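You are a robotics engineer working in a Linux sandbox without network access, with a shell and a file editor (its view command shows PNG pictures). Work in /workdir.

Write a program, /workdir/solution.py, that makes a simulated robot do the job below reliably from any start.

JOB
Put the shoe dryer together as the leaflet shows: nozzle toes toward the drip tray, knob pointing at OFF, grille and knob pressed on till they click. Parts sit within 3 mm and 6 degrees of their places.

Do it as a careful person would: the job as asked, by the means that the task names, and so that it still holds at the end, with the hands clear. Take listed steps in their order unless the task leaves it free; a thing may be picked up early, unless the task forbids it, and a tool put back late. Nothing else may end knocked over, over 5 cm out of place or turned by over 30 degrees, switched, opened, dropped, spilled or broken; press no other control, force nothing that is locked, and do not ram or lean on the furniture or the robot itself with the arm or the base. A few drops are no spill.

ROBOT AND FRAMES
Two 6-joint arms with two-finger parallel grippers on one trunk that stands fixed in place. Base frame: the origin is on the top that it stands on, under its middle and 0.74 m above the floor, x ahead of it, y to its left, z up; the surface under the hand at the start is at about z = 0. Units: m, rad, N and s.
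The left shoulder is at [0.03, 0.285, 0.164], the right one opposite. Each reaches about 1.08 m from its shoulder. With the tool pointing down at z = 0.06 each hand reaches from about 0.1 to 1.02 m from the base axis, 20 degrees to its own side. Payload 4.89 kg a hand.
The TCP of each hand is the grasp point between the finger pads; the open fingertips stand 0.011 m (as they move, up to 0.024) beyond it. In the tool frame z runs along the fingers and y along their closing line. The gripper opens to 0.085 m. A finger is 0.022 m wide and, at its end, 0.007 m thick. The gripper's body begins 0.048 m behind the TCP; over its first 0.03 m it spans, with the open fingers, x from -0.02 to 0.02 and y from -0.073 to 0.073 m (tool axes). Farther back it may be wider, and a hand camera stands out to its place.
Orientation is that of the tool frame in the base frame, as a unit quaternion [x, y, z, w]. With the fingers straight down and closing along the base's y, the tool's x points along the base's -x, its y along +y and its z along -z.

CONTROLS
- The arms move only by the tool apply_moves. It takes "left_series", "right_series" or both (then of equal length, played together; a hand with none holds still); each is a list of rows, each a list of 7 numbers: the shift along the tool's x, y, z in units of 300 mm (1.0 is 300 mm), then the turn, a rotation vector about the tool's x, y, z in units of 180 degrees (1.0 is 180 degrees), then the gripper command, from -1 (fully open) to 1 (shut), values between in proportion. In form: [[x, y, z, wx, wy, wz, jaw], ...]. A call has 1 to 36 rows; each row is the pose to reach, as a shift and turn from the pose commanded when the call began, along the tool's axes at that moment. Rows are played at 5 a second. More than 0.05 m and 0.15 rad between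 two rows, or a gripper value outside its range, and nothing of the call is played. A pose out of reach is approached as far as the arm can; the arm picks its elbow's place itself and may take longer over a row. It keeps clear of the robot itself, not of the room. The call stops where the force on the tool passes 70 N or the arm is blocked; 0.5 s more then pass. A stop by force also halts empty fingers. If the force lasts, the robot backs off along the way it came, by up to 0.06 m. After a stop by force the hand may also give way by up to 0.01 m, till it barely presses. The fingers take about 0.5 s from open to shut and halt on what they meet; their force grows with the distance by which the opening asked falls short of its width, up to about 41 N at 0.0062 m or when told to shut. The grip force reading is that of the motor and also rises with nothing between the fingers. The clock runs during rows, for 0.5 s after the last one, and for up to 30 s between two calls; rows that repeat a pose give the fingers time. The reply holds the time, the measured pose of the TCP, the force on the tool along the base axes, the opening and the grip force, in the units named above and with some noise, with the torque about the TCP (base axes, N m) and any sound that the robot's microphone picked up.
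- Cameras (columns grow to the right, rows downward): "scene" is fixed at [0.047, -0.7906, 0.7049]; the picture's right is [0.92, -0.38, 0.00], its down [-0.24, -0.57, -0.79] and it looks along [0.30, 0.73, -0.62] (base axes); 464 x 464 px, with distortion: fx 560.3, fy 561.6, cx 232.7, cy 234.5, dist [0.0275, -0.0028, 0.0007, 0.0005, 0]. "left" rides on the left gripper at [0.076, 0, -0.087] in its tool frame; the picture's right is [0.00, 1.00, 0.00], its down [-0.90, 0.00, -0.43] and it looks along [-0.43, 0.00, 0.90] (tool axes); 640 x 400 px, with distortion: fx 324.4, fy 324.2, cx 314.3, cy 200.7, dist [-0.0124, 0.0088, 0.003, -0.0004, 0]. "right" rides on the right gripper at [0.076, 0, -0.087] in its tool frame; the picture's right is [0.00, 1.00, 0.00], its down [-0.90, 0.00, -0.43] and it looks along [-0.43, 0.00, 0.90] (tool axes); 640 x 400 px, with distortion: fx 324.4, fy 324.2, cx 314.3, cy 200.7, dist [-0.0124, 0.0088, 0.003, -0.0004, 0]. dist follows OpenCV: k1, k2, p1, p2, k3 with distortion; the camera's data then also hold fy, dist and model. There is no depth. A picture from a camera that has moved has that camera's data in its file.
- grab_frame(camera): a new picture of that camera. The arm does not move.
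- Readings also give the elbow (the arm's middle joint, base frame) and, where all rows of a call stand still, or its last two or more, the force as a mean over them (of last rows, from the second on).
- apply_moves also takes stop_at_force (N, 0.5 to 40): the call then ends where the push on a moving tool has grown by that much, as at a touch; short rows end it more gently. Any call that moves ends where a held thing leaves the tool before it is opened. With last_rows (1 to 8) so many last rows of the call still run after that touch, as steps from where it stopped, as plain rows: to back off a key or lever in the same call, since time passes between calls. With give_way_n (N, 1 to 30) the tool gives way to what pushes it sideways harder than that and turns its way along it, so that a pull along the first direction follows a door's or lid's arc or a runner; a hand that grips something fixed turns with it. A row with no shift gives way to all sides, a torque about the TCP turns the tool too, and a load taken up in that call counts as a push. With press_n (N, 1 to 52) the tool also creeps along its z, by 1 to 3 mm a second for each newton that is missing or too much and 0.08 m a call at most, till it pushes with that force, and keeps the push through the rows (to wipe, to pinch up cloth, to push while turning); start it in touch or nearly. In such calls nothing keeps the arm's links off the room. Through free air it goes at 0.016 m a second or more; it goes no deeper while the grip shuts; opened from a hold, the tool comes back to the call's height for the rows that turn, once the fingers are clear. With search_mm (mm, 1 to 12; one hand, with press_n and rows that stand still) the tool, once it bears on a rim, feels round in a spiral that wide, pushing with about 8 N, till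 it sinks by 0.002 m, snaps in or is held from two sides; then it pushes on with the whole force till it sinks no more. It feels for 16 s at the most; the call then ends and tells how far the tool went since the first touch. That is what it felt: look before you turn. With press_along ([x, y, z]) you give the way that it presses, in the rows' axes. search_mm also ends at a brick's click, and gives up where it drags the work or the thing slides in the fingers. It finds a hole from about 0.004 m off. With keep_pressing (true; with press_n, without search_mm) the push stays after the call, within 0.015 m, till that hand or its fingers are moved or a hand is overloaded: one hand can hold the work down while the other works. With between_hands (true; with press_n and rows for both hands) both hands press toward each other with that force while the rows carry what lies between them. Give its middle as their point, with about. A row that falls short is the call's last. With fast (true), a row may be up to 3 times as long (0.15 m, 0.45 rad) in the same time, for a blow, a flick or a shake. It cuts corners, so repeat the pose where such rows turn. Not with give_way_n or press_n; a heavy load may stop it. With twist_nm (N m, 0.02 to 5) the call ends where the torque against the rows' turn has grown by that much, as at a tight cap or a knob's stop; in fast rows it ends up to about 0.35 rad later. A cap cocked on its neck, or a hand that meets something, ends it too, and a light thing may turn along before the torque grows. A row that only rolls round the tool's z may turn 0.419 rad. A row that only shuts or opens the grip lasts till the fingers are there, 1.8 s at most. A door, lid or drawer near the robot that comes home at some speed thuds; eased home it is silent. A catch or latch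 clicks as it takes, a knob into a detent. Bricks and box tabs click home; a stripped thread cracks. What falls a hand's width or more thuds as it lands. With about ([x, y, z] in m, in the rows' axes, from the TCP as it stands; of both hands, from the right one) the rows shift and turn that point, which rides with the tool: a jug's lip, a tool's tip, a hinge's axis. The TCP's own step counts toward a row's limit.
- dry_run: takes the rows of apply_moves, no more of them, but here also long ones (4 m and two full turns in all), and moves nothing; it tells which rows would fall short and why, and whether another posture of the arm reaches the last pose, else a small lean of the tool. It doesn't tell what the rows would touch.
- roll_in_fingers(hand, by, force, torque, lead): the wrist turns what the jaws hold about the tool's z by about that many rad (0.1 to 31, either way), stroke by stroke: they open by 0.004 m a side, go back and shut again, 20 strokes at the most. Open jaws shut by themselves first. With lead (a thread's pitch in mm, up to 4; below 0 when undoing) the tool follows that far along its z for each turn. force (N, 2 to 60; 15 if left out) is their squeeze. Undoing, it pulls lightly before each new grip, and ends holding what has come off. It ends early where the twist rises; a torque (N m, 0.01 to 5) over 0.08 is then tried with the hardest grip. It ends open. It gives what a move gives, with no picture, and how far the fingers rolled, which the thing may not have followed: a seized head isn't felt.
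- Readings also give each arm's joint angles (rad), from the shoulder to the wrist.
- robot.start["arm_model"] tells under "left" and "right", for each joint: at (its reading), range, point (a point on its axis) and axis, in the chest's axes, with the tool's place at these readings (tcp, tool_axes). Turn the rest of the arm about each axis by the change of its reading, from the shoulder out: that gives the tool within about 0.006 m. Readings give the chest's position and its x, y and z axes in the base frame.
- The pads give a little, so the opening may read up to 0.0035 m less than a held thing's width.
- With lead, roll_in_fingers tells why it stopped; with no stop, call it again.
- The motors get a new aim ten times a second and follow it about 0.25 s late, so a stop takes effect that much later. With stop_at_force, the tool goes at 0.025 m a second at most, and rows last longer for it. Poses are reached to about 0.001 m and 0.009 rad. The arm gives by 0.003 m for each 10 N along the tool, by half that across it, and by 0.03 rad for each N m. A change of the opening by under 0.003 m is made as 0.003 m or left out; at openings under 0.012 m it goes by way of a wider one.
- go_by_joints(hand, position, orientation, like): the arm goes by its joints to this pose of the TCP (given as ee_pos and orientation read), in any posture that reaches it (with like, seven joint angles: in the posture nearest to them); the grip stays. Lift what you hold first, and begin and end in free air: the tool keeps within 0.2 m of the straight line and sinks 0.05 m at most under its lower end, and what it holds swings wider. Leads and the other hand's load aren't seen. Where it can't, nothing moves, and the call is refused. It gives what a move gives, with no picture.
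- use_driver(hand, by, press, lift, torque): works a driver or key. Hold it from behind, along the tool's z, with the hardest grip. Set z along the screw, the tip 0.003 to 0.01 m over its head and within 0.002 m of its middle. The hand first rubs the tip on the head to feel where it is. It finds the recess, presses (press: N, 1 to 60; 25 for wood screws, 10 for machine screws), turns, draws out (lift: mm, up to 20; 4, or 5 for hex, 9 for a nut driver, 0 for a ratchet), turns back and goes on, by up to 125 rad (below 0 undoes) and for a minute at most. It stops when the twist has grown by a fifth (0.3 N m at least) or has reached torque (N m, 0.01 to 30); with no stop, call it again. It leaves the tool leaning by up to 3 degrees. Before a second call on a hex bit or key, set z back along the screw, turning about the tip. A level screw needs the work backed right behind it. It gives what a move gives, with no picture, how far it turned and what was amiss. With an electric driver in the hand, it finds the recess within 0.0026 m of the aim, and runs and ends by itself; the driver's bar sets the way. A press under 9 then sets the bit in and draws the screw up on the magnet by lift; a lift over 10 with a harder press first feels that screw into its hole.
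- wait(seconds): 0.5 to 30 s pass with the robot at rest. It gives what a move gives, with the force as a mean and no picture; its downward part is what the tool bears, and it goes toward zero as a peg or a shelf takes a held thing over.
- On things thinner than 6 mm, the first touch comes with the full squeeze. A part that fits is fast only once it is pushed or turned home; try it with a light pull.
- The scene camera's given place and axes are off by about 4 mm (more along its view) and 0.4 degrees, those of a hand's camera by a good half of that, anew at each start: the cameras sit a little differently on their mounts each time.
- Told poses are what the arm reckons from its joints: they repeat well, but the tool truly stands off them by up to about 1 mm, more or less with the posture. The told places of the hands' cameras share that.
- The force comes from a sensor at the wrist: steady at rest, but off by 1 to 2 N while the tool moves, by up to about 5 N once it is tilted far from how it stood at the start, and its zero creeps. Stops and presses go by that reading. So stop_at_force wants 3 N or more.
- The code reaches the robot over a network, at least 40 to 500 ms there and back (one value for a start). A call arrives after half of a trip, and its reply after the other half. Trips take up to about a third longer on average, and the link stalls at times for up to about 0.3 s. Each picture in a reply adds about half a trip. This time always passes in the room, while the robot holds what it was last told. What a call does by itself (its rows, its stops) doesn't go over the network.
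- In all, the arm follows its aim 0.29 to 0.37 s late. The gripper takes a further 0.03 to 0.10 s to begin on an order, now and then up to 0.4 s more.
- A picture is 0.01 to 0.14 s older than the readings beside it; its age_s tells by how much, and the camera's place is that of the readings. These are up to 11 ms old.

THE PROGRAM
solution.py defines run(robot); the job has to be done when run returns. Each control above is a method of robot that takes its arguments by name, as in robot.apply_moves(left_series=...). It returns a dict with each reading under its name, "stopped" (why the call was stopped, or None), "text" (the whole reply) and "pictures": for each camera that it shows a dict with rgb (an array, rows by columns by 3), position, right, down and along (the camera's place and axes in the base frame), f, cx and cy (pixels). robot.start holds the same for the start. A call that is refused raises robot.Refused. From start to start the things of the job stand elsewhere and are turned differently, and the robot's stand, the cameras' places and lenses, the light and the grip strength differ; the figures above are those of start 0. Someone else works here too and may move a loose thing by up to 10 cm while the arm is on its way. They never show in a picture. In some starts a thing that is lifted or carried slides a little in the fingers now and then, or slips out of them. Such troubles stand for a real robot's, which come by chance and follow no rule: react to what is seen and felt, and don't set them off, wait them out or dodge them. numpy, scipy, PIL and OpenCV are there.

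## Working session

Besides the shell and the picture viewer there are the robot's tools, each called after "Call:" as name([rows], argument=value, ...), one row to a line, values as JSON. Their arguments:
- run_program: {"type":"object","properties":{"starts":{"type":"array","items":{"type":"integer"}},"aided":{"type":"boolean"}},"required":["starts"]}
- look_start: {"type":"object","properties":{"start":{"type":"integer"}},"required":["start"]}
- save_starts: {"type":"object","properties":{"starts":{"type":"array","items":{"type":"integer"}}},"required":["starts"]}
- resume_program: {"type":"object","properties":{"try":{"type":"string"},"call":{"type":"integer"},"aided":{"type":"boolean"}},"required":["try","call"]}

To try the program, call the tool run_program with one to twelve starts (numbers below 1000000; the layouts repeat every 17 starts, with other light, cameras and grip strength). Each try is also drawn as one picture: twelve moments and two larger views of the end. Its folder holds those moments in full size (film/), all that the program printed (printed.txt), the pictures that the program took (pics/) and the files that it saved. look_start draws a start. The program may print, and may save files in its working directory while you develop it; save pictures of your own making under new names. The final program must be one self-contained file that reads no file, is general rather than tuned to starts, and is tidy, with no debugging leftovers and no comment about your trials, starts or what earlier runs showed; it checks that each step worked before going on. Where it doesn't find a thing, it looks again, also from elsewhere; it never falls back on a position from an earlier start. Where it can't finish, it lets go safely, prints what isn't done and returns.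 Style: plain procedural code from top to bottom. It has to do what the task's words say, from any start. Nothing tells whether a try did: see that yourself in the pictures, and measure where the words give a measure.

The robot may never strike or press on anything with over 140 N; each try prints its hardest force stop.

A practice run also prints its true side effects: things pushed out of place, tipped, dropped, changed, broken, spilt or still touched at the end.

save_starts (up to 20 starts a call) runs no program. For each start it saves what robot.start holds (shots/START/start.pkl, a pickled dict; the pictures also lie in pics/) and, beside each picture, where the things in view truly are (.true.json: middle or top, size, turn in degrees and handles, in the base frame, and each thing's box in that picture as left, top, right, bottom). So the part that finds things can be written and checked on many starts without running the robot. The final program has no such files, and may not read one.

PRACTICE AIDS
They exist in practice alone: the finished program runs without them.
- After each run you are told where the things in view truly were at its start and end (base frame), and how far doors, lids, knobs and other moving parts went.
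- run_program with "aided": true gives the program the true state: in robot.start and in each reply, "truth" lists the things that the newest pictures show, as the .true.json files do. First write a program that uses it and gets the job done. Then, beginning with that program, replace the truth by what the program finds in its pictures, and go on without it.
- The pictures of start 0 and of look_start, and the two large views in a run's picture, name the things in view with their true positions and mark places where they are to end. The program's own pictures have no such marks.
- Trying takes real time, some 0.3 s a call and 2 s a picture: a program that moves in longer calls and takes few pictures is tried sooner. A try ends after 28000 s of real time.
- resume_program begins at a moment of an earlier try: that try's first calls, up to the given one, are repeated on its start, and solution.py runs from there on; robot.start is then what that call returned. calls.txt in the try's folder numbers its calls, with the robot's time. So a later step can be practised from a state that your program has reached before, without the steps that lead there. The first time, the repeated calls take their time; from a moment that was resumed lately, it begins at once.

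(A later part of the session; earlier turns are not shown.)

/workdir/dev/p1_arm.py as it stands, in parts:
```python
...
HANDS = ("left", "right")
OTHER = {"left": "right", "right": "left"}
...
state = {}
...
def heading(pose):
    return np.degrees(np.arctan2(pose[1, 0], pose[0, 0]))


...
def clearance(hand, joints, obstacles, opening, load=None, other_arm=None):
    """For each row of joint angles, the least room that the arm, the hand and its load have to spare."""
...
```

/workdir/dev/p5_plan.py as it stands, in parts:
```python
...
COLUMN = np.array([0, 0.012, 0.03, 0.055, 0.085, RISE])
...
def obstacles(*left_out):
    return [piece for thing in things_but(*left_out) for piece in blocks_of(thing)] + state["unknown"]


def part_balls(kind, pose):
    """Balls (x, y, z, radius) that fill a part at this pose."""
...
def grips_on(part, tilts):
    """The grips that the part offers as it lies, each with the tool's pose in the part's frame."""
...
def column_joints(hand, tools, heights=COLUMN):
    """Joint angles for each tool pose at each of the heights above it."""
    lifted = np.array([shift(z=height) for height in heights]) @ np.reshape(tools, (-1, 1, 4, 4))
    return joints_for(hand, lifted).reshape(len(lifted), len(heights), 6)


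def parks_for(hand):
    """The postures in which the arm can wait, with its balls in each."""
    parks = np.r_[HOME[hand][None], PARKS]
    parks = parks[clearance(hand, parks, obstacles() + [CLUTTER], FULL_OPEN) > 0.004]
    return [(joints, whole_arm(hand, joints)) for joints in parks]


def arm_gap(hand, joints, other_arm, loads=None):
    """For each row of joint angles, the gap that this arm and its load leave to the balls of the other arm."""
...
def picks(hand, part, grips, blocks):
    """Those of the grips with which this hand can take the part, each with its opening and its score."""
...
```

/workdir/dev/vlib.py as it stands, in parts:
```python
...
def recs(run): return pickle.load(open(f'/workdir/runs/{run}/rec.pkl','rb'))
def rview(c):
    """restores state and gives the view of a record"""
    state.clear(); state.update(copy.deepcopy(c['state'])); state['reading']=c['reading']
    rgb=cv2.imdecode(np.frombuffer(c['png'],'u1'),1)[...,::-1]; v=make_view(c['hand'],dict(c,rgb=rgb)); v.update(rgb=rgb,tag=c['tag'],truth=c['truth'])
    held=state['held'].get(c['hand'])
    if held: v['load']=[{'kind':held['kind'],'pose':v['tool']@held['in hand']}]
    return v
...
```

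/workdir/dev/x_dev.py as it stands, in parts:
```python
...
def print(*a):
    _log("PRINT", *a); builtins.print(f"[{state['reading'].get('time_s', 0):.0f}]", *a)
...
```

View /workdir/pics/a.png

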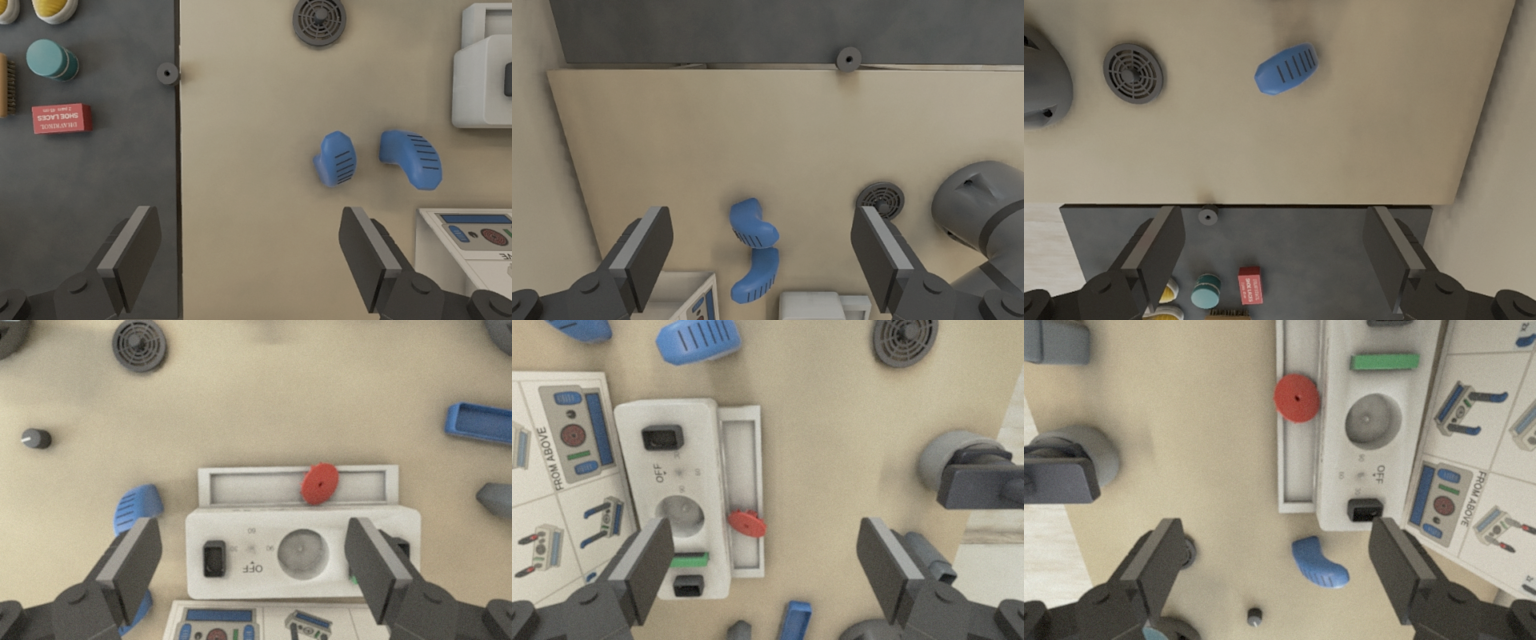

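```bash
cd /workdir; export OMP_NUM_THREADS=1 OPENBLAS_NUM_THREADS=1; grep -h "walls" runs/01[89]_*/log.txt | awk '{print $(NF-2),$(NF-1),$NF}' | sort | uniq -c | sort -rn | head -20; cat > dev/t2.py <<'E'
exec(open('/workdir/dev/vlib.py').read())
for run in ('018_start45','019_start62'):
    R=recs(run); i=next(i for i,c in enumerate(R) if 'take' in c['tag']); rview(R[i]); state['balks']={'left':[],'right':[]}
    part=next(t for t in state['things'] if t['kind']=='filter'); print(run,part['pose'][:3,3],heading(part['pose']),state['left wall'],[np.round(j[:3],2).tolist() for j,_ in parks_for('left')])
    grips=grips_on(part,(0, 15, -15, 30, -30, 45, -45, 55, -55, 64, -64, 72, -72))
    for hand in HANDS:
        for g in picks(hand,part,grips,obstacles(part)): print(' ',hand,g['tilt'],g['width'],round(g['score'],4),np.round(g['tool'][:3,3],3),np.round((part['pose']@g['tool'])[:3,2],2))
E
python3 dev/t2.py; grep DRY runs/019_*/log.txt | cut -c1-420
```

```text
      9 0.69 0.54 0.6290000000000001
      6 0.7380000000000001 0.6380000000000001 0.531
      6 0.69 0.538 0.6290000000000001
      5 0.69 0.6380000000000001 0.531
      5 0.69 0.54 0.6310000000000001
      5 0.6880000000000001 0.6880000000000002 0.48100000000000004
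      4 0.69 0.6380000000000001 0.529
      4 0.69 0.5880000000000001 0.5790000000000001
      4 0.69 0.538 0.6310000000000001
      3 0.7280094306170953 0.54 0.6310000000000001
      3 0.7085925088677653 0.538 0.6310000000000001
      3 0.6900000000000001 0.6380000000000001 0.529
      3 0.69 0.538 0.6270000000000001
      2 0.7400000000000001 0.538 0.6290000000000001
      2 0.7276056903777658 0.538 0.6290000000000001
      2 0.7274181839543247 0.538 0.6310000000000001
      2 0.708758565252685 0.6400000000000001 0.531
018_start45 [ 5.89719854e-02  2.58105966e-01 -3.03821443e-10] 0.354082400869959 0.54 [[0.0, -0.12, 1.62], [0.0, -0.05, 1.2], [0.0, -0.4, 1.3], [0.3, -0.05, 1.2], [0.3, -0.4, 1.3], [0.65, -0.05, 1.2], [0.65, 0.3, 0.7], [1.0, -0.05, 1.2], [1.0, 0.3, 0.7]]
  right 45 0.0695 0.0076 [0.008 0.    0.042] [-0.71 -0.   -0.71]
  right 55 0.0695 0.0078 [0.01  0.    0.041] [-0.82 -0.01 -0.57]
  right 64 0.0695 0.0085 [0.011 0.    0.039] [-0.9  -0.01 -0.44]
  right -45 0.0695 0.003 [0.008 0.    0.042] [-0.71 -0.   -0.71]
  right -15 0.014 0.0011 [-0.    -0.005  0.054] [-0.    0.26 -0.97]
019_start62 [5.93960069e-02 2.57492433e-01 2.05618710e-09] -1.3025866106023745 0.538 [[0.0, -0.12, 1.62], [0.0, -0.05, 1.2], [0.0, -0.4, 1.3], [0.3, -0.05, 1.2], [0.3, -0.4, 1.3], [0.3, 0.3, 0.7], [0.65, -0.05, 1.2], [0.65, 0.3, 0.7], [1.0, -0.05, 1.2], [1.0, 0.3, 0.7]]
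  right 45 0.0695 0.0102 [ 0.008 -0.     0.042] [-0.71  0.02 -0.71]
  right 55 0.0695 0.0105 [ 0.01  -0.     0.041] [-0.82  0.02 -0.57]
  right 64 0.0695 0.0103 [ 0.011 -0.     0.039] [-0.9   0.02 -0.44]
  right -45 0.0695 0.0028 [ 0.008 -0.     0.042] [-0.71  0.02 -0.71]
runs/019_start49/log.txt:[122  213.3]      DRY left hand would fall short: row 9 (row 9: the arm would meet the robot's body; short by 0.008 m and 0.0 rad; no clear posture reaches the last pose from here; it does with the tool turned by [-0.262, -0.017, 0.0] rad about the base axes)
runs/019_start62/log.txt:[ 48  107.0]      DRY right hand would fall short: row 9 (row 9: the arm would meet the robot's body; short by 0.015 m and 0.0 rad; no clear posture reaches the last pose from here; it does with the tool turned by [0.14, 0.175, -0.122] rad about the base axes)
runs/019_start62/log.txt:[ 52  116.5]      DRY right hand would fall short: row 9 (row 9: the arm would meet the robot's body; short by 0.017 m and 0.0 rad; no clear posture reaches the last pose from here; it does with the tool turned by [0.192, 0.0, -0.192] rad about the base axes)
```

```bash
cd /workdir; export OMP_NUM_THREADS=1 OPENBLAS_NUM_THREADS=1; cat > dev/t2.py <<'E'
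exec(open('/workdir/dev/vlib.py').read())
R=recs('019_start62'); i=next(i for i,c in enumerate(R) if 'take' in c['tag']); rview(R[i]); state['balks']={'left':[],'right':[]}
part=next(t for t in state['things'] if t['kind']=='filter'); blocks=obstacles(part)
grips=grips_on(part,(0, 15, -15, 30, -30, 45, -45, 55, -55))
for hand in HANDS:
  PK=parks_for(OTHER[hand])
  for g in grips:
    T=part['pose']@g['tool']; J=column_joints(hand,[T])[0]
    if np.isnan(J).any(): continue
    op=min(g['width']+.011,.085); st=clearance(hand,J,blocks,op); fx=clearance(hand,J,[],op)
    if st.min()<-.03: continue
    balls=part_balls('filter',part['pose']); loads=np.array([balls+[0,0,h,0] for h in COLUMN])
    G=np.array([arm_gap(hand,J,b,loads) for _,b in PK]); k=G.min(1).argmax()
    print(hand[0],g['tilt'],g['width'],np.round(T[:3,2],1),'cam',np.round(T[:3,0],1),'z',round(T[2,3],3),'all',(st*1000).round().astype(int),'fix',(fx*1000).round().min(),'gap',(G[k]*1000).round().astype(int),PK[k][0][:3])
E
python3 dev/t2.py
```

```text
l 55 0.014 [ 0.   0.8 -0.6] cam [0.  0.6 0.8] z 0.058 all [-15 -12  -8  -2   6  -5] fix -15.0 gap [241 243 246 252 261 234] [ 1.  -0.4  1.3]
l -55 0.014 [ 0.   0.8 -0.6] cam [-0.  -0.6 -0.8] z 0.058 all [-15 -12  -8  -2   6  -5] fix -15.0 gap [241 243 246 252 261 234] [ 1.  -0.4  1.3]
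l 55 0.014 [ 0.   0.8 -0.6] cam [0.  0.6 0.8] z 0.047 all [-18 -16 -11  -5   3   3] fix -18.0 gap [239 240 243 248 256 244] [ 1.  -0.4  1.3]
l -55 0.014 [ 0.   0.8 -0.6] cam [-0.  -0.6 -0.8] z 0.047 all [-18 -16 -11  -5   3   3] fix -18.0 gap [239 240 243 248 256 244] [ 1.  -0.4  1.3]
r 0 0.014 [-0. -0. -1.] cam [ 0.  1. -0.] z 0.066 all [-28 -28 -28 -28 -16  16] fix -28.0 gap [-48 -47 -41 -28  -7  10] [ 1.   -0.05  1.2 ]
r 15 0.014 [ 0.   0.3 -1. ] cam [0.  1.  0.3] z 0.065 all [ 3  5  5  6 19 27] fix 3.0 gap [-25 -22 -15  -1   6  20] [ 1.   -0.05  1.2 ]
r 0 0.014 [-0. -0. -1.] cam [-0. -1.  0.] z 0.066 all [20 20 20 20 21 37] fix 20.0 gap [-15 -16 -14  -8  -5  10] [ 1.   -0.05  1.2 ]
r 15 0.014 [-0.  -0.3 -1. ] cam [-0.  -1.   0.3] z 0.065 all [-19 -13 -13 -13  -6   7] fix -19.0 gap [-39 -38 -34 -29 -19  -4] [ 1.   -0.05  1.2 ]
r -15 0.014 [ 0.   0.3 -1. ] cam [-0.  -1.  -0.3] z 0.065 all [ 3  6  9 14 20 27] fix 3.0 gap [ 8  9  7  3  6 20] [ 1.   -0.05  1.2 ]
r 0 0.014 [-0. -0. -1.] cam [ 0.  1. -0.] z 0.055 all [-28 -28 -28 -28 -25   5] fix -28.0 gap [-47 -48 -45 -35 -15   4] [ 1.   -0.05  1.2 ]
r 15 0.014 [ 0.   0.3 -1. ] cam [0.  1.  0.3] z 0.054 all [ 1  3  5  5 13 25] fix 1.0 gap [-27 -25 -19  -7   4  15] [ 1.   -0.05  1.2 ]
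r 0 0.014 [-0. -0. -1.] cam [-0. -1.  0.] z 0.055 all [20 20 20 20 20 30] fix 20.0 gap [-16 -16 -15 -10  -7   4] [ 1.   -0.05  1.2 ]
r 15 0.014 [-0.  -0.3 -1. ] cam [-0.  -1.   0.3] z 0.054 all [-22 -19 -13 -13 -11   0] fix -22.0 gap [-38 -39 -36 -32 -21 -10] [ 1.   -0.05  1.2 ]
r -15 0.014 [ 0.   0.3 -1. ] cam [-0.  -1.  -0.3] z 0.054 all [ 1  3  7 12 18 25] fix 1.0 gap [ 9  8 10  4  4 15] [ 1.   -0.05  1.2 ]
r 0 0.0695 [-0. -0. -1.] cam [-1.  0.  0.] z 0.046 all [8 8 8 8 8 8] fix 8.0 gap [-33 -35 -34 -28 -22 -12] [ 1.   -0.05  1.2 ]
r 15 0.0695 [-0.3  0.  -1. ] cam [-1.   0.   0.3] z 0.045 all [11 11 11 11 11 11] fix 11.0 gap [-17 -17 -13  -9 -12  -3] [ 1.   -0.05  1.2 ]
r -15 0.0695 [ 0.3 -0.  -1. ] cam [-1.   0.  -0.3] z 0.045 all [10 10 10 10 10 10] fix 10.0 gap [-34 -40 -45 -46 -36 -22] [ 1.   -0.05  1.2 ]
r 30 0.0695 [-0.5  0.  -0.9] cam [-0.9  0.   0.5] z 0.044 all [13 14 14 14 14 14] fix 13.0 gap [ 4  5  9  3 -1  6] [ 1.   -0.05  1.2 ]
r -30 0.0695 [ 0.5 -0.  -0.9] cam [-0.9  0.  -0.5] z 0.044 all [12 13 13 13 13 13] fix 12.0 gap [-51 -49 -44 -47 -50 -37] [ 1.   -0.05  1.2 ]
r 45 0.0695 [-0.7  0.  -0.7] cam [-0.7  0.   0.7] z 0.042 all [12 17 17 17 17 17] fix 12.0 gap [23 24 23 14 10 14] [ 1.   -0.05  1.2 ]
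r -45 0.0695 [ 0.7 -0.  -0.7] cam [-0.7  0.  -0.7] z 0.042 all [-7 -5 -3  0  4  9] fix -7.0 gap [-66 -65 -64 -59 -53 -49] [ 1.   -0.05  1.2 ]
r 55 0.0695 [-0.8  0.  -0.6] cam [-0.6  0.   0.8] z 0.041 all [12 15 19 19 19 19] fix 12.0 gap [39 39 32 22 16 19] [ 1.   -0.05  1.2 ]
r -55 0.0695 [ 0.8 -0.  -0.6] cam [-0.6  0.  -0.8] z 0.041 all [-27 -26 -23 -19 -14 -10] fix -27.0 gap [-59 -63 -67 -66 -63 -48] [ 1.   -0.05  1.2 ]
r 0 0.0695 [-0. -0. -1.] cam [ 1. -0. -0.] z 0.046 all [8 8 8 8 8 8] fix 8.0 gap [-13 -16 -17 -19 -22 -12] [ 1.   -0.05  1.2 ]
r 15 0.0695 [ 0.3 -0.  -1. ] cam [ 1.  -0.   0.3] z 0.045 all [10 10 10 10 10 10] fix 10.0 gap [-27 -31 -34 -32 -31 -22] [ 1.   -0.05  1.2 ]
r -15 0.0695 [-0.3  0.  -1. ] cam [ 1.  -0.  -0.3] z 0.045 all [11 11 11 11 11 11] fix 11.0 gap [  8   5   0  -9 -12  -3] [ 1.   -0.05  1.2 ]
r 30 0.0695 [ 0.5 -0.  -0.9] cam [ 0.9 -0.   0.5] z 0.044 all [12 13 13 13 13 13] fix 12.0 gap [-51 -49 -44 -44 -39 -33] [ 1.   -0.05  1.2 ]
r -30 0.0695 [-0.5  0.  -0.9] cam [ 0.9 -0.  -0.5] z 0.044 all [13 14 14 14 14 14] fix 13.0 gap [26 21 11  3 -1  6] [ 1.   -0.05  1.2 ]
r 45 0.0695 [ 0.7 -0.  -0.7] cam [ 0.7 -0.   0.7] z 0.042 all [-7 -5 -3  0  4  9] fix -7.0 gap [-66 -65 -64 -59 -53 -40] [ 1.   -0.05  1.2 ]
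r -45 0.0695 [-0.7  0.  -0.7] cam [ 0.7 -0.  -0.7] z 0.042 all [ 3 14 17 17 17 17] fix 12.0 gap [40 33 23 14 10 14] [ 1.   -0.05  1.2 ]
r 55 0.0695 [ 0.8 -0.  -0.6] cam [ 0.6 -0.   0.8] z 0.041 all [-27 -26 -23 -19 -14 -10] fix -27.0 gap [-59 -63 -67 -66 -63 -46] [ 1.   -0.05  1.2 ]
r -55 0.0695 [-0.8  0.  -0.6] cam [ 0.6 -0.  -0.8] z 0.041 all [-17  -9   8  19  19  19] fix 2.0 gap [48 41 32 22 16 19] [ 1.   -0.05  1.2 ]
```

```bash
cd /workdir; wc -l dev/p*.py; cat dev/p1_arm.py
```

```text
  372 dev/p1_arm.py
  262 dev/p2_fit.py
   86 dev/p3_things.py
  225 dev/p4_find.py
  295 dev/p5_plan.py
  209 dev/p6_look.py
  500 dev/p7_job.py
 1949 total
"""Assembles the shoe dryer as its leaflet shows.

The hand cameras find the table's walls, the leaflet, the dryer body and the loose parts by
fitting shape models to the pictures. Each part is then gripped by whichever arm gets at it,
measured in the fingers, lined up with its place, pushed home by feel and checked by sight.
Lengths are in metres. A pose is a 4 x 4 matrix, in the base frame unless it is said otherwise.
"""
import cv2
import numpy as np
from scipy.ndimage import maximum_filter
from scipy.spatial.transform import Rotation

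HANDS = ("left", "right")
OTHER = {"left": "right", "right": "left"}
MIRROR = {"left": np.array([1.0, 1.0, 1.0]), "right": np.array([1.0, -1.0, 1.0])}
UP = np.array([0.0, 0.0, 1.0])
FULL_OPEN = 0.085

state = {}


class Trouble(Exception):
    """A step did not go as it should."""


# ---------------------------------------------------------------- poses

def shift(x=0.0, y=0.0, z=0.0):
    pose = np.eye(4)
    pose[:3, 3] = x, y, z
    return pose


def turn(axis, degrees):
    pose = np.eye(4)
    pose[:3, :3] = Rotation.from_euler(axis, degrees, degrees=True).as_matrix()
    return pose


def inverse(pose):
    return np.linalg.inv(pose)


def carry(pose, points):
    return np.asarray(points) @ pose[:3, :3].T + pose[:3, 3]


def nudged(pose, step):
    """The pose shifted by step[:3] and turned about its own origin by the rotation vector step[3:]."""
    new = pose.copy()
    new[:3, :3] = Rotation.from_rotvec(step[3:]).as_matrix() @ pose[:3, :3]
    new[:3, 3] += step[:3]
    return new


def difference(pose, reference):
    """The step with which nudged() takes the reference to the pose."""
    spin = Rotation.from_matrix(pose[:3, :3] @ reference[:3, :3].T).as_rotvec()
    return np.r_[pose[:3, 3] - reference[:3, 3], spin]


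def heading(pose):
    return np.degrees(np.arctan2(pose[1, 0], pose[0, 0]))


def unit(vectors):
    return vectors / np.maximum(np.linalg.norm(vectors, axis=-1, keepdims=True), 1e-12)


DOWN = turn("y", 180)


# ---------------------------------------------------------------- the arms

ARM_ROOT = np.array([0.06, 0.42, 0.164])
UPPER_ARM, FOREARM, SIDE_STEP, WRIST, HAND_LENGTH = 0.425, 0.392, 0.134, 0.1, 0.242
JOINT_LOW = np.array([-2.9, -1.6, 0.15, -1.1, 0.35, -3.0])
JOINT_HIGH = np.array([2.9, 1.9, 2.82, 4.7, 2.79, 3.0])
LINK_RADII = np.repeat([0.068, 0.051, 0.068, 0.045, 0.048], [3, 8, 4, 8, 10])
SHOULDER_BALLS, FOREARM_BALLS, WRIST_BALLS = slice(0, 11), slice(15, 21), slice(23, 33)


def arm_shape(hand, joints):
    """Tool poses, and the middles of the balls that wrap the links, for rows of joint angles."""
    q = np.atleast_2d(joints)
    zero = np.zeros(len(q))
    ahead = np.stack([np.cos(q[:, 0]), -np.sin(q[:, 0]), zero], 1)
    aside = np.stack([np.sin(q[:, 0]), np.cos(q[:, 0]), zero], 1)
    pitch = q[:, 1] + q[:, 2] - q[:, 3]

    def way(angle):
        return np.sin(angle)[:, None] * ahead + np.cos(angle)[:, None] * UP

    def along(origin, direction, lengths):
        return origin[:, None] + direction[:, None] * np.array(lengths)[:, None]

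    upper, fore, neck = way(q[:, 1]), way(q[:, 1] + q[:, 2]), way(pitch + np.pi / 2)
    axes = np.stack([ahead, aside, zero[:, None] + UP], 2)
    axes = axes @ Rotation.from_euler("YXZ", np.c_[pitch, q[:, 4] - np.pi / 2, q[:, 5]]).as_matrix() @ DOWN[:3, :3]
    root = zero[:, None] + ARM_ROOT
    elbow = root + UPPER_ARM * upper
    wrist = elbow + FOREARM * fore
    head = wrist - SIDE_STEP * aside + WRIST * neck
    balls = np.concatenate([
        along(root, -aside, [0.08, 0.12, 0.155]),
        along(root - 0.138 * aside, upper, np.linspace(0.06, 0.365, 8)),
        along(elbow, -aside, [0.015, 0.06, 0.11, 0.155]),
        along(elbow - 0.007 * aside, fore, np.linspace(0.06, 0.35, 8)),
        along(wrist, aside, [0.018, -0.03, -0.075]),
        along(wrist - SIDE_STEP * aside, neck, [-0.025, 0.015, 0.055]),
        along(head, axes[:, :, 2], [-0.025, 0.015, 0.055, 0.095])], 1)
    mirror = MIRROR[hand]
    tools = np.tile(np.eye(4), (len(q), 1, 1))
    tools[:, :3, :3] = axes * mirror * mirror[:, None]
    tools[:, :3, 3] = (head + HAND_LENGTH * axes[:, :, 2]) * mirror
    return tools, balls * mirror


def joints_for(hand, tools):
    """Joint angles, elbow up, for tool poses; a row is NaN where its pose is out of reach."""
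    tools = np.asarray(tools).reshape(-1, 4, 4)
    mirror = MIRROR[hand]
    axes = tools[:, :3, :3] * mirror * mirror[:, None]
    head = tools[:, :3, 3] * mirror - HAND_LENGTH * axes[:, :, 2] - ARM_ROOT
    radius = np.hypot(head[:, 0], head[:, 1])
    with np.errstate(invalid="ignore"):
        pan = np.arctan2(head[:, 1], head[:, 0]) + np.arcsin(SIDE_STEP / np.maximum(radius, SIDE_STEP))
        local = Rotation.from_euler("z", -pan[:, None]).as_matrix() @ axes @ DOWN[:3, :3]
        pitch = np.arctan2(local[:, 0, 2], local[:, 2, 2])
        lean = -np.arcsin(np.clip(local[:, 1, 2], -1, 1))
        roll = np.arctan2(local[:, 1, 0], local[:, 1, 1])
        out = np.sqrt(radius ** 2 - SIDE_STEP ** 2) - WRIST * np.cos(pitch)
        high = head[:, 2] + WRIST * np.sin(pitch)
        elbow = np.arccos((out ** 2 + high ** 2 - UPPER_ARM ** 2 - FOREARM ** 2) / (2 * UPPER_ARM * FOREARM))
        lift = np.arctan2(out, high) - np.arctan2(FOREARM * np.sin(elbow), UPPER_ARM + FOREARM * np.cos(elbow))
    q = np.stack([-pan, lift, elbow, lift + elbow - pitch, lean + np.pi / 2, roll], 1)
    q[~(np.all((q > JOINT_LOW) & (q < JOINT_HIGH), 1) & (radius > 0.17))] = np.nan
    return q


def tip_reach(opening):
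    """How far the fingertips stand beyond the TCP at this opening."""
    return np.sqrt(0.05715 ** 2 - (opening / 2 - 0.0049) ** 2) - 0.032


def hand_balls(opening):
    """Balls (x, y, z, radius) that wrap the gripper and its camera, in the tool frame."""
    half, tip = opening / 2, tip_reach(opening)
    balls = [(0, 0, -0.125, 0.043), (0, 0, -0.098, 0.042), (0.055, 0, -0.113, 0.016)]
    for side in (1, -1):
        balls += [(0.084, 0.008 * side, -0.099, 0.026), (0, 0.016 * side, -0.068, 0.021),
                  (-0.044, 0.011 * side, -0.088, 0.018), (-0.044, 0.011 * side, -0.115, 0.018),
                  (0, side * (0.04 + 0.28 * half), -0.088, 0.021), (0, side * (0.025 + 0.7 * half), -0.064, 0.02)]
        for x in (-0.0072, 0.0, 0.0072):
            balls += [(x, side * (half + 0.0037), tip - back, 0.0039) for back in (0.0039, 0.011, 0.022)]
        for x in (-0.004, 0.004):
            balls += [(x, side * (half + 0.009), tip - back, 0.006) for back in (0.012, 0.022, 0.033)]
            balls += [(2.5 * x, side * (half + out), tip - 0.05, 0.01) for out in (0.007, 0.022)]
    return np.array(balls)


def joints_now(hand):
    return np.delete(np.array(state["reading"][hand + "_joint angles"], float), 2)


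def tool_now(hand):
    pose = shift(*state["reading"][hand + "_ee_pos"])
    pose[:3, :3] = Rotation.from_quat(state["reading"][hand + "_orientation"]).as_matrix()
    return pose


def opening_now(hand):
    return float(np.clip(state["reading"][hand + "_grip_width"], 0, FULL_OPEN))


def whole_arm(hand, joints=None):
    """All balls (x, y, z, radius) of an arm and its hand."""
    tools, links = arm_shape(hand, joints_now(hand) if joints is None else joints)
    grip = hand_balls(opening_now(hand))
    grip = grip[grip[:, 3] > 0.005]
    return np.r_[np.c_[links[0], LINK_RADII], np.c_[carry(tools[0], grip[:, :3]), grip[:, 3]]]


# ---------------------------------------------------------------- keeping clear

def block(pose, half_x, half_y, low, high, rounding=0.0, berth=0.0):
    """An obstacle: a prism with rounded corners, and the extra berth that it is given."""
    return pose @ shift(z=(low + high) / 2), np.array([half_x, half_y, (high - low) / 2]), rounding, berth


FIXTURES = [block(shift(), 0.052, 0.052, 0, 0.09, 0.052, 0.008),
            block(shift(-0.02), 0.095, 0.026, 0.085, 0.12, 0.01, 0.008),
            block(shift(z=0.1) @ turn("y", -15), 0.026, 0.026, 0, 1.0, 0.026, 0.02)]
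FIXTURES += [block(shift(0.06, y), radius, radius, 0, top, radius, 0.014)
             for y in (0.42, -0.42) for radius, top in ((0.076, 0.05), (0.064, 0.228))]
OWN_FOOT = {"left": (3, 4), "right": (5, 6)}


def block_distance(obstacle, points):
    pose, half, rounding, berth = obstacle
    over = np.abs((points - pose[:3, 3]) @ pose[:3, :3]) - half
    flat = over[..., :2] + rounding
    flat = np.linalg.norm(np.maximum(flat, 0), axis=-1) + np.minimum(flat.max(-1), 0) - rounding
    high = over[..., 2]
    return np.hypot(np.maximum(flat, 0), np.maximum(high, 0)) + np.minimum(np.maximum(flat, high), 0) - berth


def ball_distance(points, radii, balls):
    """For each row of points, the least gap between their balls and the given ones."""
    square = (points ** 2).sum(-1)[..., None] + (balls[..., None, :, :3] ** 2).sum(-1)
    square = square - 2 * points @ np.swapaxes(balls[..., :3], -1, -2)
    return (np.sqrt(np.maximum(square, 0)) - radii[:, None] - balls[..., None, :, 3]).min((-1, -2))


def clearance(hand, joints, obstacles, opening, load=None, other_arm=None):
    """For each row of joint angles, the least room that the arm, the hand and its load have to spare."""
    joints = np.atleast_2d(joints)
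    room = np.full(len(joints), -1.0)
    valid = ~np.isnan(joints).any(1)
    if not valid.any():
        return room
    tools, links = arm_shape(hand, joints[valid])
    grip = hand_balls(opening)
    grip[:, 3] += np.where(grip[:, 3] > 0.012, 0.003, 0.0)
    bare = len(LINK_RADII) + len(grip)
    if load is not None:
        grip = np.r_[grip, load]
    points = np.concatenate([links, grip[:, :3] @ np.swapaxes(tools[:, :3, :3], 1, 2) + tools[:, None, :3, 3]], 1)
    radii = np.r_[LINK_RADII + 0.006, grip[:, 3]]
    gaps = np.minimum(state["far wall"] - points[..., 0], state["left wall"] - points[..., 1]) - 0.004
    gaps = np.minimum(gaps, points[..., 1] + 0.95)
    gaps[:, :bare] = np.minimum(gaps[:, :bare], points[:, :bare, 2] + 0.002)
    for index, obstacle in enumerate(FIXTURES + obstacles):
        pose, half = obstacle[:2]
        near = ((points - pose[:3, 3]) ** 2).sum(-1) < (np.linalg.norm(half) + radii + 0.06) ** 2
        near[:, :WRIST_BALLS.start if index in OWN_FOOT[hand] else 4] = False
        if near.any():
            gaps[near] = np.minimum(gaps[near], block_distance(obstacle, points[near]))
    gaps -= radii
    least = gaps.min(1)
    own = np.concatenate([links, np.broadcast_to(LINK_RADII[:, None], links.shape[:2] + (1,))], 2)
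    coarse = np.flatnonzero((radii > 0.005) | (np.arange(len(radii)) >= bare))
    for first, balls in ((WRIST_BALLS.start, SHOULDER_BALLS), (WRIST_BALLS.stop, FOREARM_BALLS)):
        outer = coarse[coarse >= first]
        least = np.minimum(least, ball_distance(points[:, outer], radii[outer], own[:, balls]) - 0.016)
    if other_arm is not None:
        least = np.minimum(least, ball_distance(points[:, coarse], radii[coarse], other_arm) - 0.021)
    room[valid] = least
    return room


def joint_line(start, end):
    steps = np.abs(end - start) @ [0.7, 0.7, 0.5, 0.35, 0.3, 0.14] / 0.02
    return np.linspace(start, end, int(steps) + 2)


def tool_line(start, end, step=0.02):
    """Tool poses along the straight way between two poses, both ends included."""
    gap = difference(end, start)
    count = int(max(np.linalg.norm(gap[:3]), 0.3 * np.linalg.norm(gap[3:])) / step) + 1
    return np.array([nudged(start, gap * k / count) for k in range(count + 1)])


def find_path(hand, start, goal, room_at, berth=0.015, tries=150):
    """Corners of a free way in joint space, or None. It keeps the berth, except close to tight ends."""
    ends = np.array([start, goal])
    end_room = np.minimum(room_at(ends), berth) - 0.002
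    if end_room[1] < -0.003:
        return None

    def free(a, b):
        line = joint_line(a, b)
        away = np.abs(line[:, None] - ends) @ [0.7, 0.7, 0.5, 0.35, 0.3, 0.14]
        needed = np.minimum((end_room + 0.1 * np.maximum(away - 0.03, 0)).min(1), berth)
        heads = arm_shape(hand, line)[1][:, -4, :2] * MIRROR[hand][:2] - ARM_ROOT[:2]
        if np.linalg.norm(heads, axis=1).min() < 0.16:
            return False
        return all((room_at(line[k::3]) >= needed[k::3]).all() for k in range(min(3, len(line))))

    if free(start, goal):
        return [start, goal]
    tools = arm_shape(hand, ends)[0]
    trees = [[(start, None)], [(goal, None)]]
    random = np.random.default_rng(0)
    for attempt in range(tries):
        if attempt < 8:
            via = joints_for(hand, shift(z=0.06 * (attempt // 2 + 1)) @ tools[attempt % 2])[0]
        else:
            mix = random.uniform()
            via = mix * start + (1 - mix) * goal
            jog = random.normal(size=6) * [0.1, 0.1, 0.08, 0.15, 0.15, 0.3] * random.choice([0.5, 1.0, 1.8])
            via = joints_for(hand, nudged(arm_shape(hand, via)[0][0], jog + [0, 0, 0.06, 0, 0, 0]))[0]
        if room_at(via)[0] < 0.5 * berth:
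            continue
        joined = []
        for tree in trees:
            order = np.argsort([np.abs(node - via) @ [3, 3, 2, 1, 1, 0.5] for node, _ in tree])
            parent = next((k for k in order[:2] if free(tree[k][0], via)), None)
            if parent is not None:
                tree.append((via, parent))
                joined.append(tree)
        if len(joined) == 2:
            halves = []
            for tree in trees:
                halves.append([tree[-1]])
                while halves[-1][-1][1] is not None:
                    halves[-1].append(tree[halves[-1][-1][1]])
            corners = [node for node, _ in halves[0][::-1] + halves[1][1:]]
            path, at = [start], 0
            while at < len(corners) - 1:
                at = next(k for k in range(len(corners) - 1, at, -1) if k == at + 1 or free(corners[at], corners[k]))
                path.append(corners[at])
            return path
    return None


# ---------------------------------------------------------------- moving

def rows_for(hand, poses, origin):
    """The robot's rows that lead from the origin through the poses."""
    steps = [inverse(origin) @ pose for pose in poses]
    return [np.r_[step[:3, 3] / 0.3, Rotation.from_matrix(step[:3, :3]).as_rotvec() / np.pi, state["jaw"][hand]].tolist()
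            for step in steps]


def play(hand, poses, origin=None, **options):
    """Moves the tool through the poses, taken as steps from the origin (the measured pose if none is given)."""
    origin = tool_now(hand) if origin is None else origin
    for first in range(0, len(poses), 36):
        rows = rows_for(hand, poses[first:first + 36], origin)
        state["reading"] = state["robot"].apply_moves(**{hand + "_series": rows}, **options)
        if state["reading"]["stopped"]:
            break
        origin = poses[first + len(rows) - 1]
    return state["reading"]["stopped"]


def glide(hand, goal, step=0.035, **options):
    """Moves the tool straight to the goal; tells why it stopped short, if it did."""
    poses = list(tool_line(tool_now(hand), goal, step)[1:])
    return play(hand, poses + ([] if options else poses[-1:]), **options)


def follow(hand, path):
    """Moves the arm along a way in joint space."""
    poses = []
    for start, end in zip(path, path[1:]):
        line = np.linspace(start, end, 60)
        tools = arm_shape(hand, line)[0]
        shifts = np.linalg.norm(np.diff(tools[:, :3, 3], axis=0), axis=1) / 0.04
        spins = Rotation.from_matrix(tools[1:, :3, :3] @ np.swapaxes(tools[:-1, :3, :3], 1, 2)).magnitude() / 0.135
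        swings = np.abs(np.diff(line, axis=0)).max(1) / 0.16
        rows = np.r_[0, np.cumsum(np.max([shifts, spins, swings], 0) + 1e-9)]
        marks = np.interp(np.linspace(0, rows[-1], int(rows[-1]) + 2)[1:], rows, np.linspace(0, 1, 60))
        poses += list(arm_shape(hand, start + np.r_[marks, 1.0][:, None] * (end - start))[0])
    stopped = play(hand, poses, arm_shape(hand, path[0])[0][0])
    if stopped:
        raise Trouble(f"the {hand} arm was stopped on its way: {stopped}")
    if np.linalg.norm(tool_now(hand)[:3, 3] - poses[-1][:3, 3]) > 0.01:
        raise Trouble(f"the {hand} arm fell short of its aim")


def set_jaws(hand, opening):
    state["jaw"][hand] = float(np.clip(1 - 2 * opening / FULL_OPEN, -1, 1))
    play(hand, [tool_now(hand)] * 2)


def model_joints(hand):
    """The joint angles at which the arm model gives the measured tool pose."""
    joints = joints_for(hand, tool_now(hand))[0]
    return joints if np.abs(joints - joints_now(hand)).max() < 0.05 else joints_now(hand)
```

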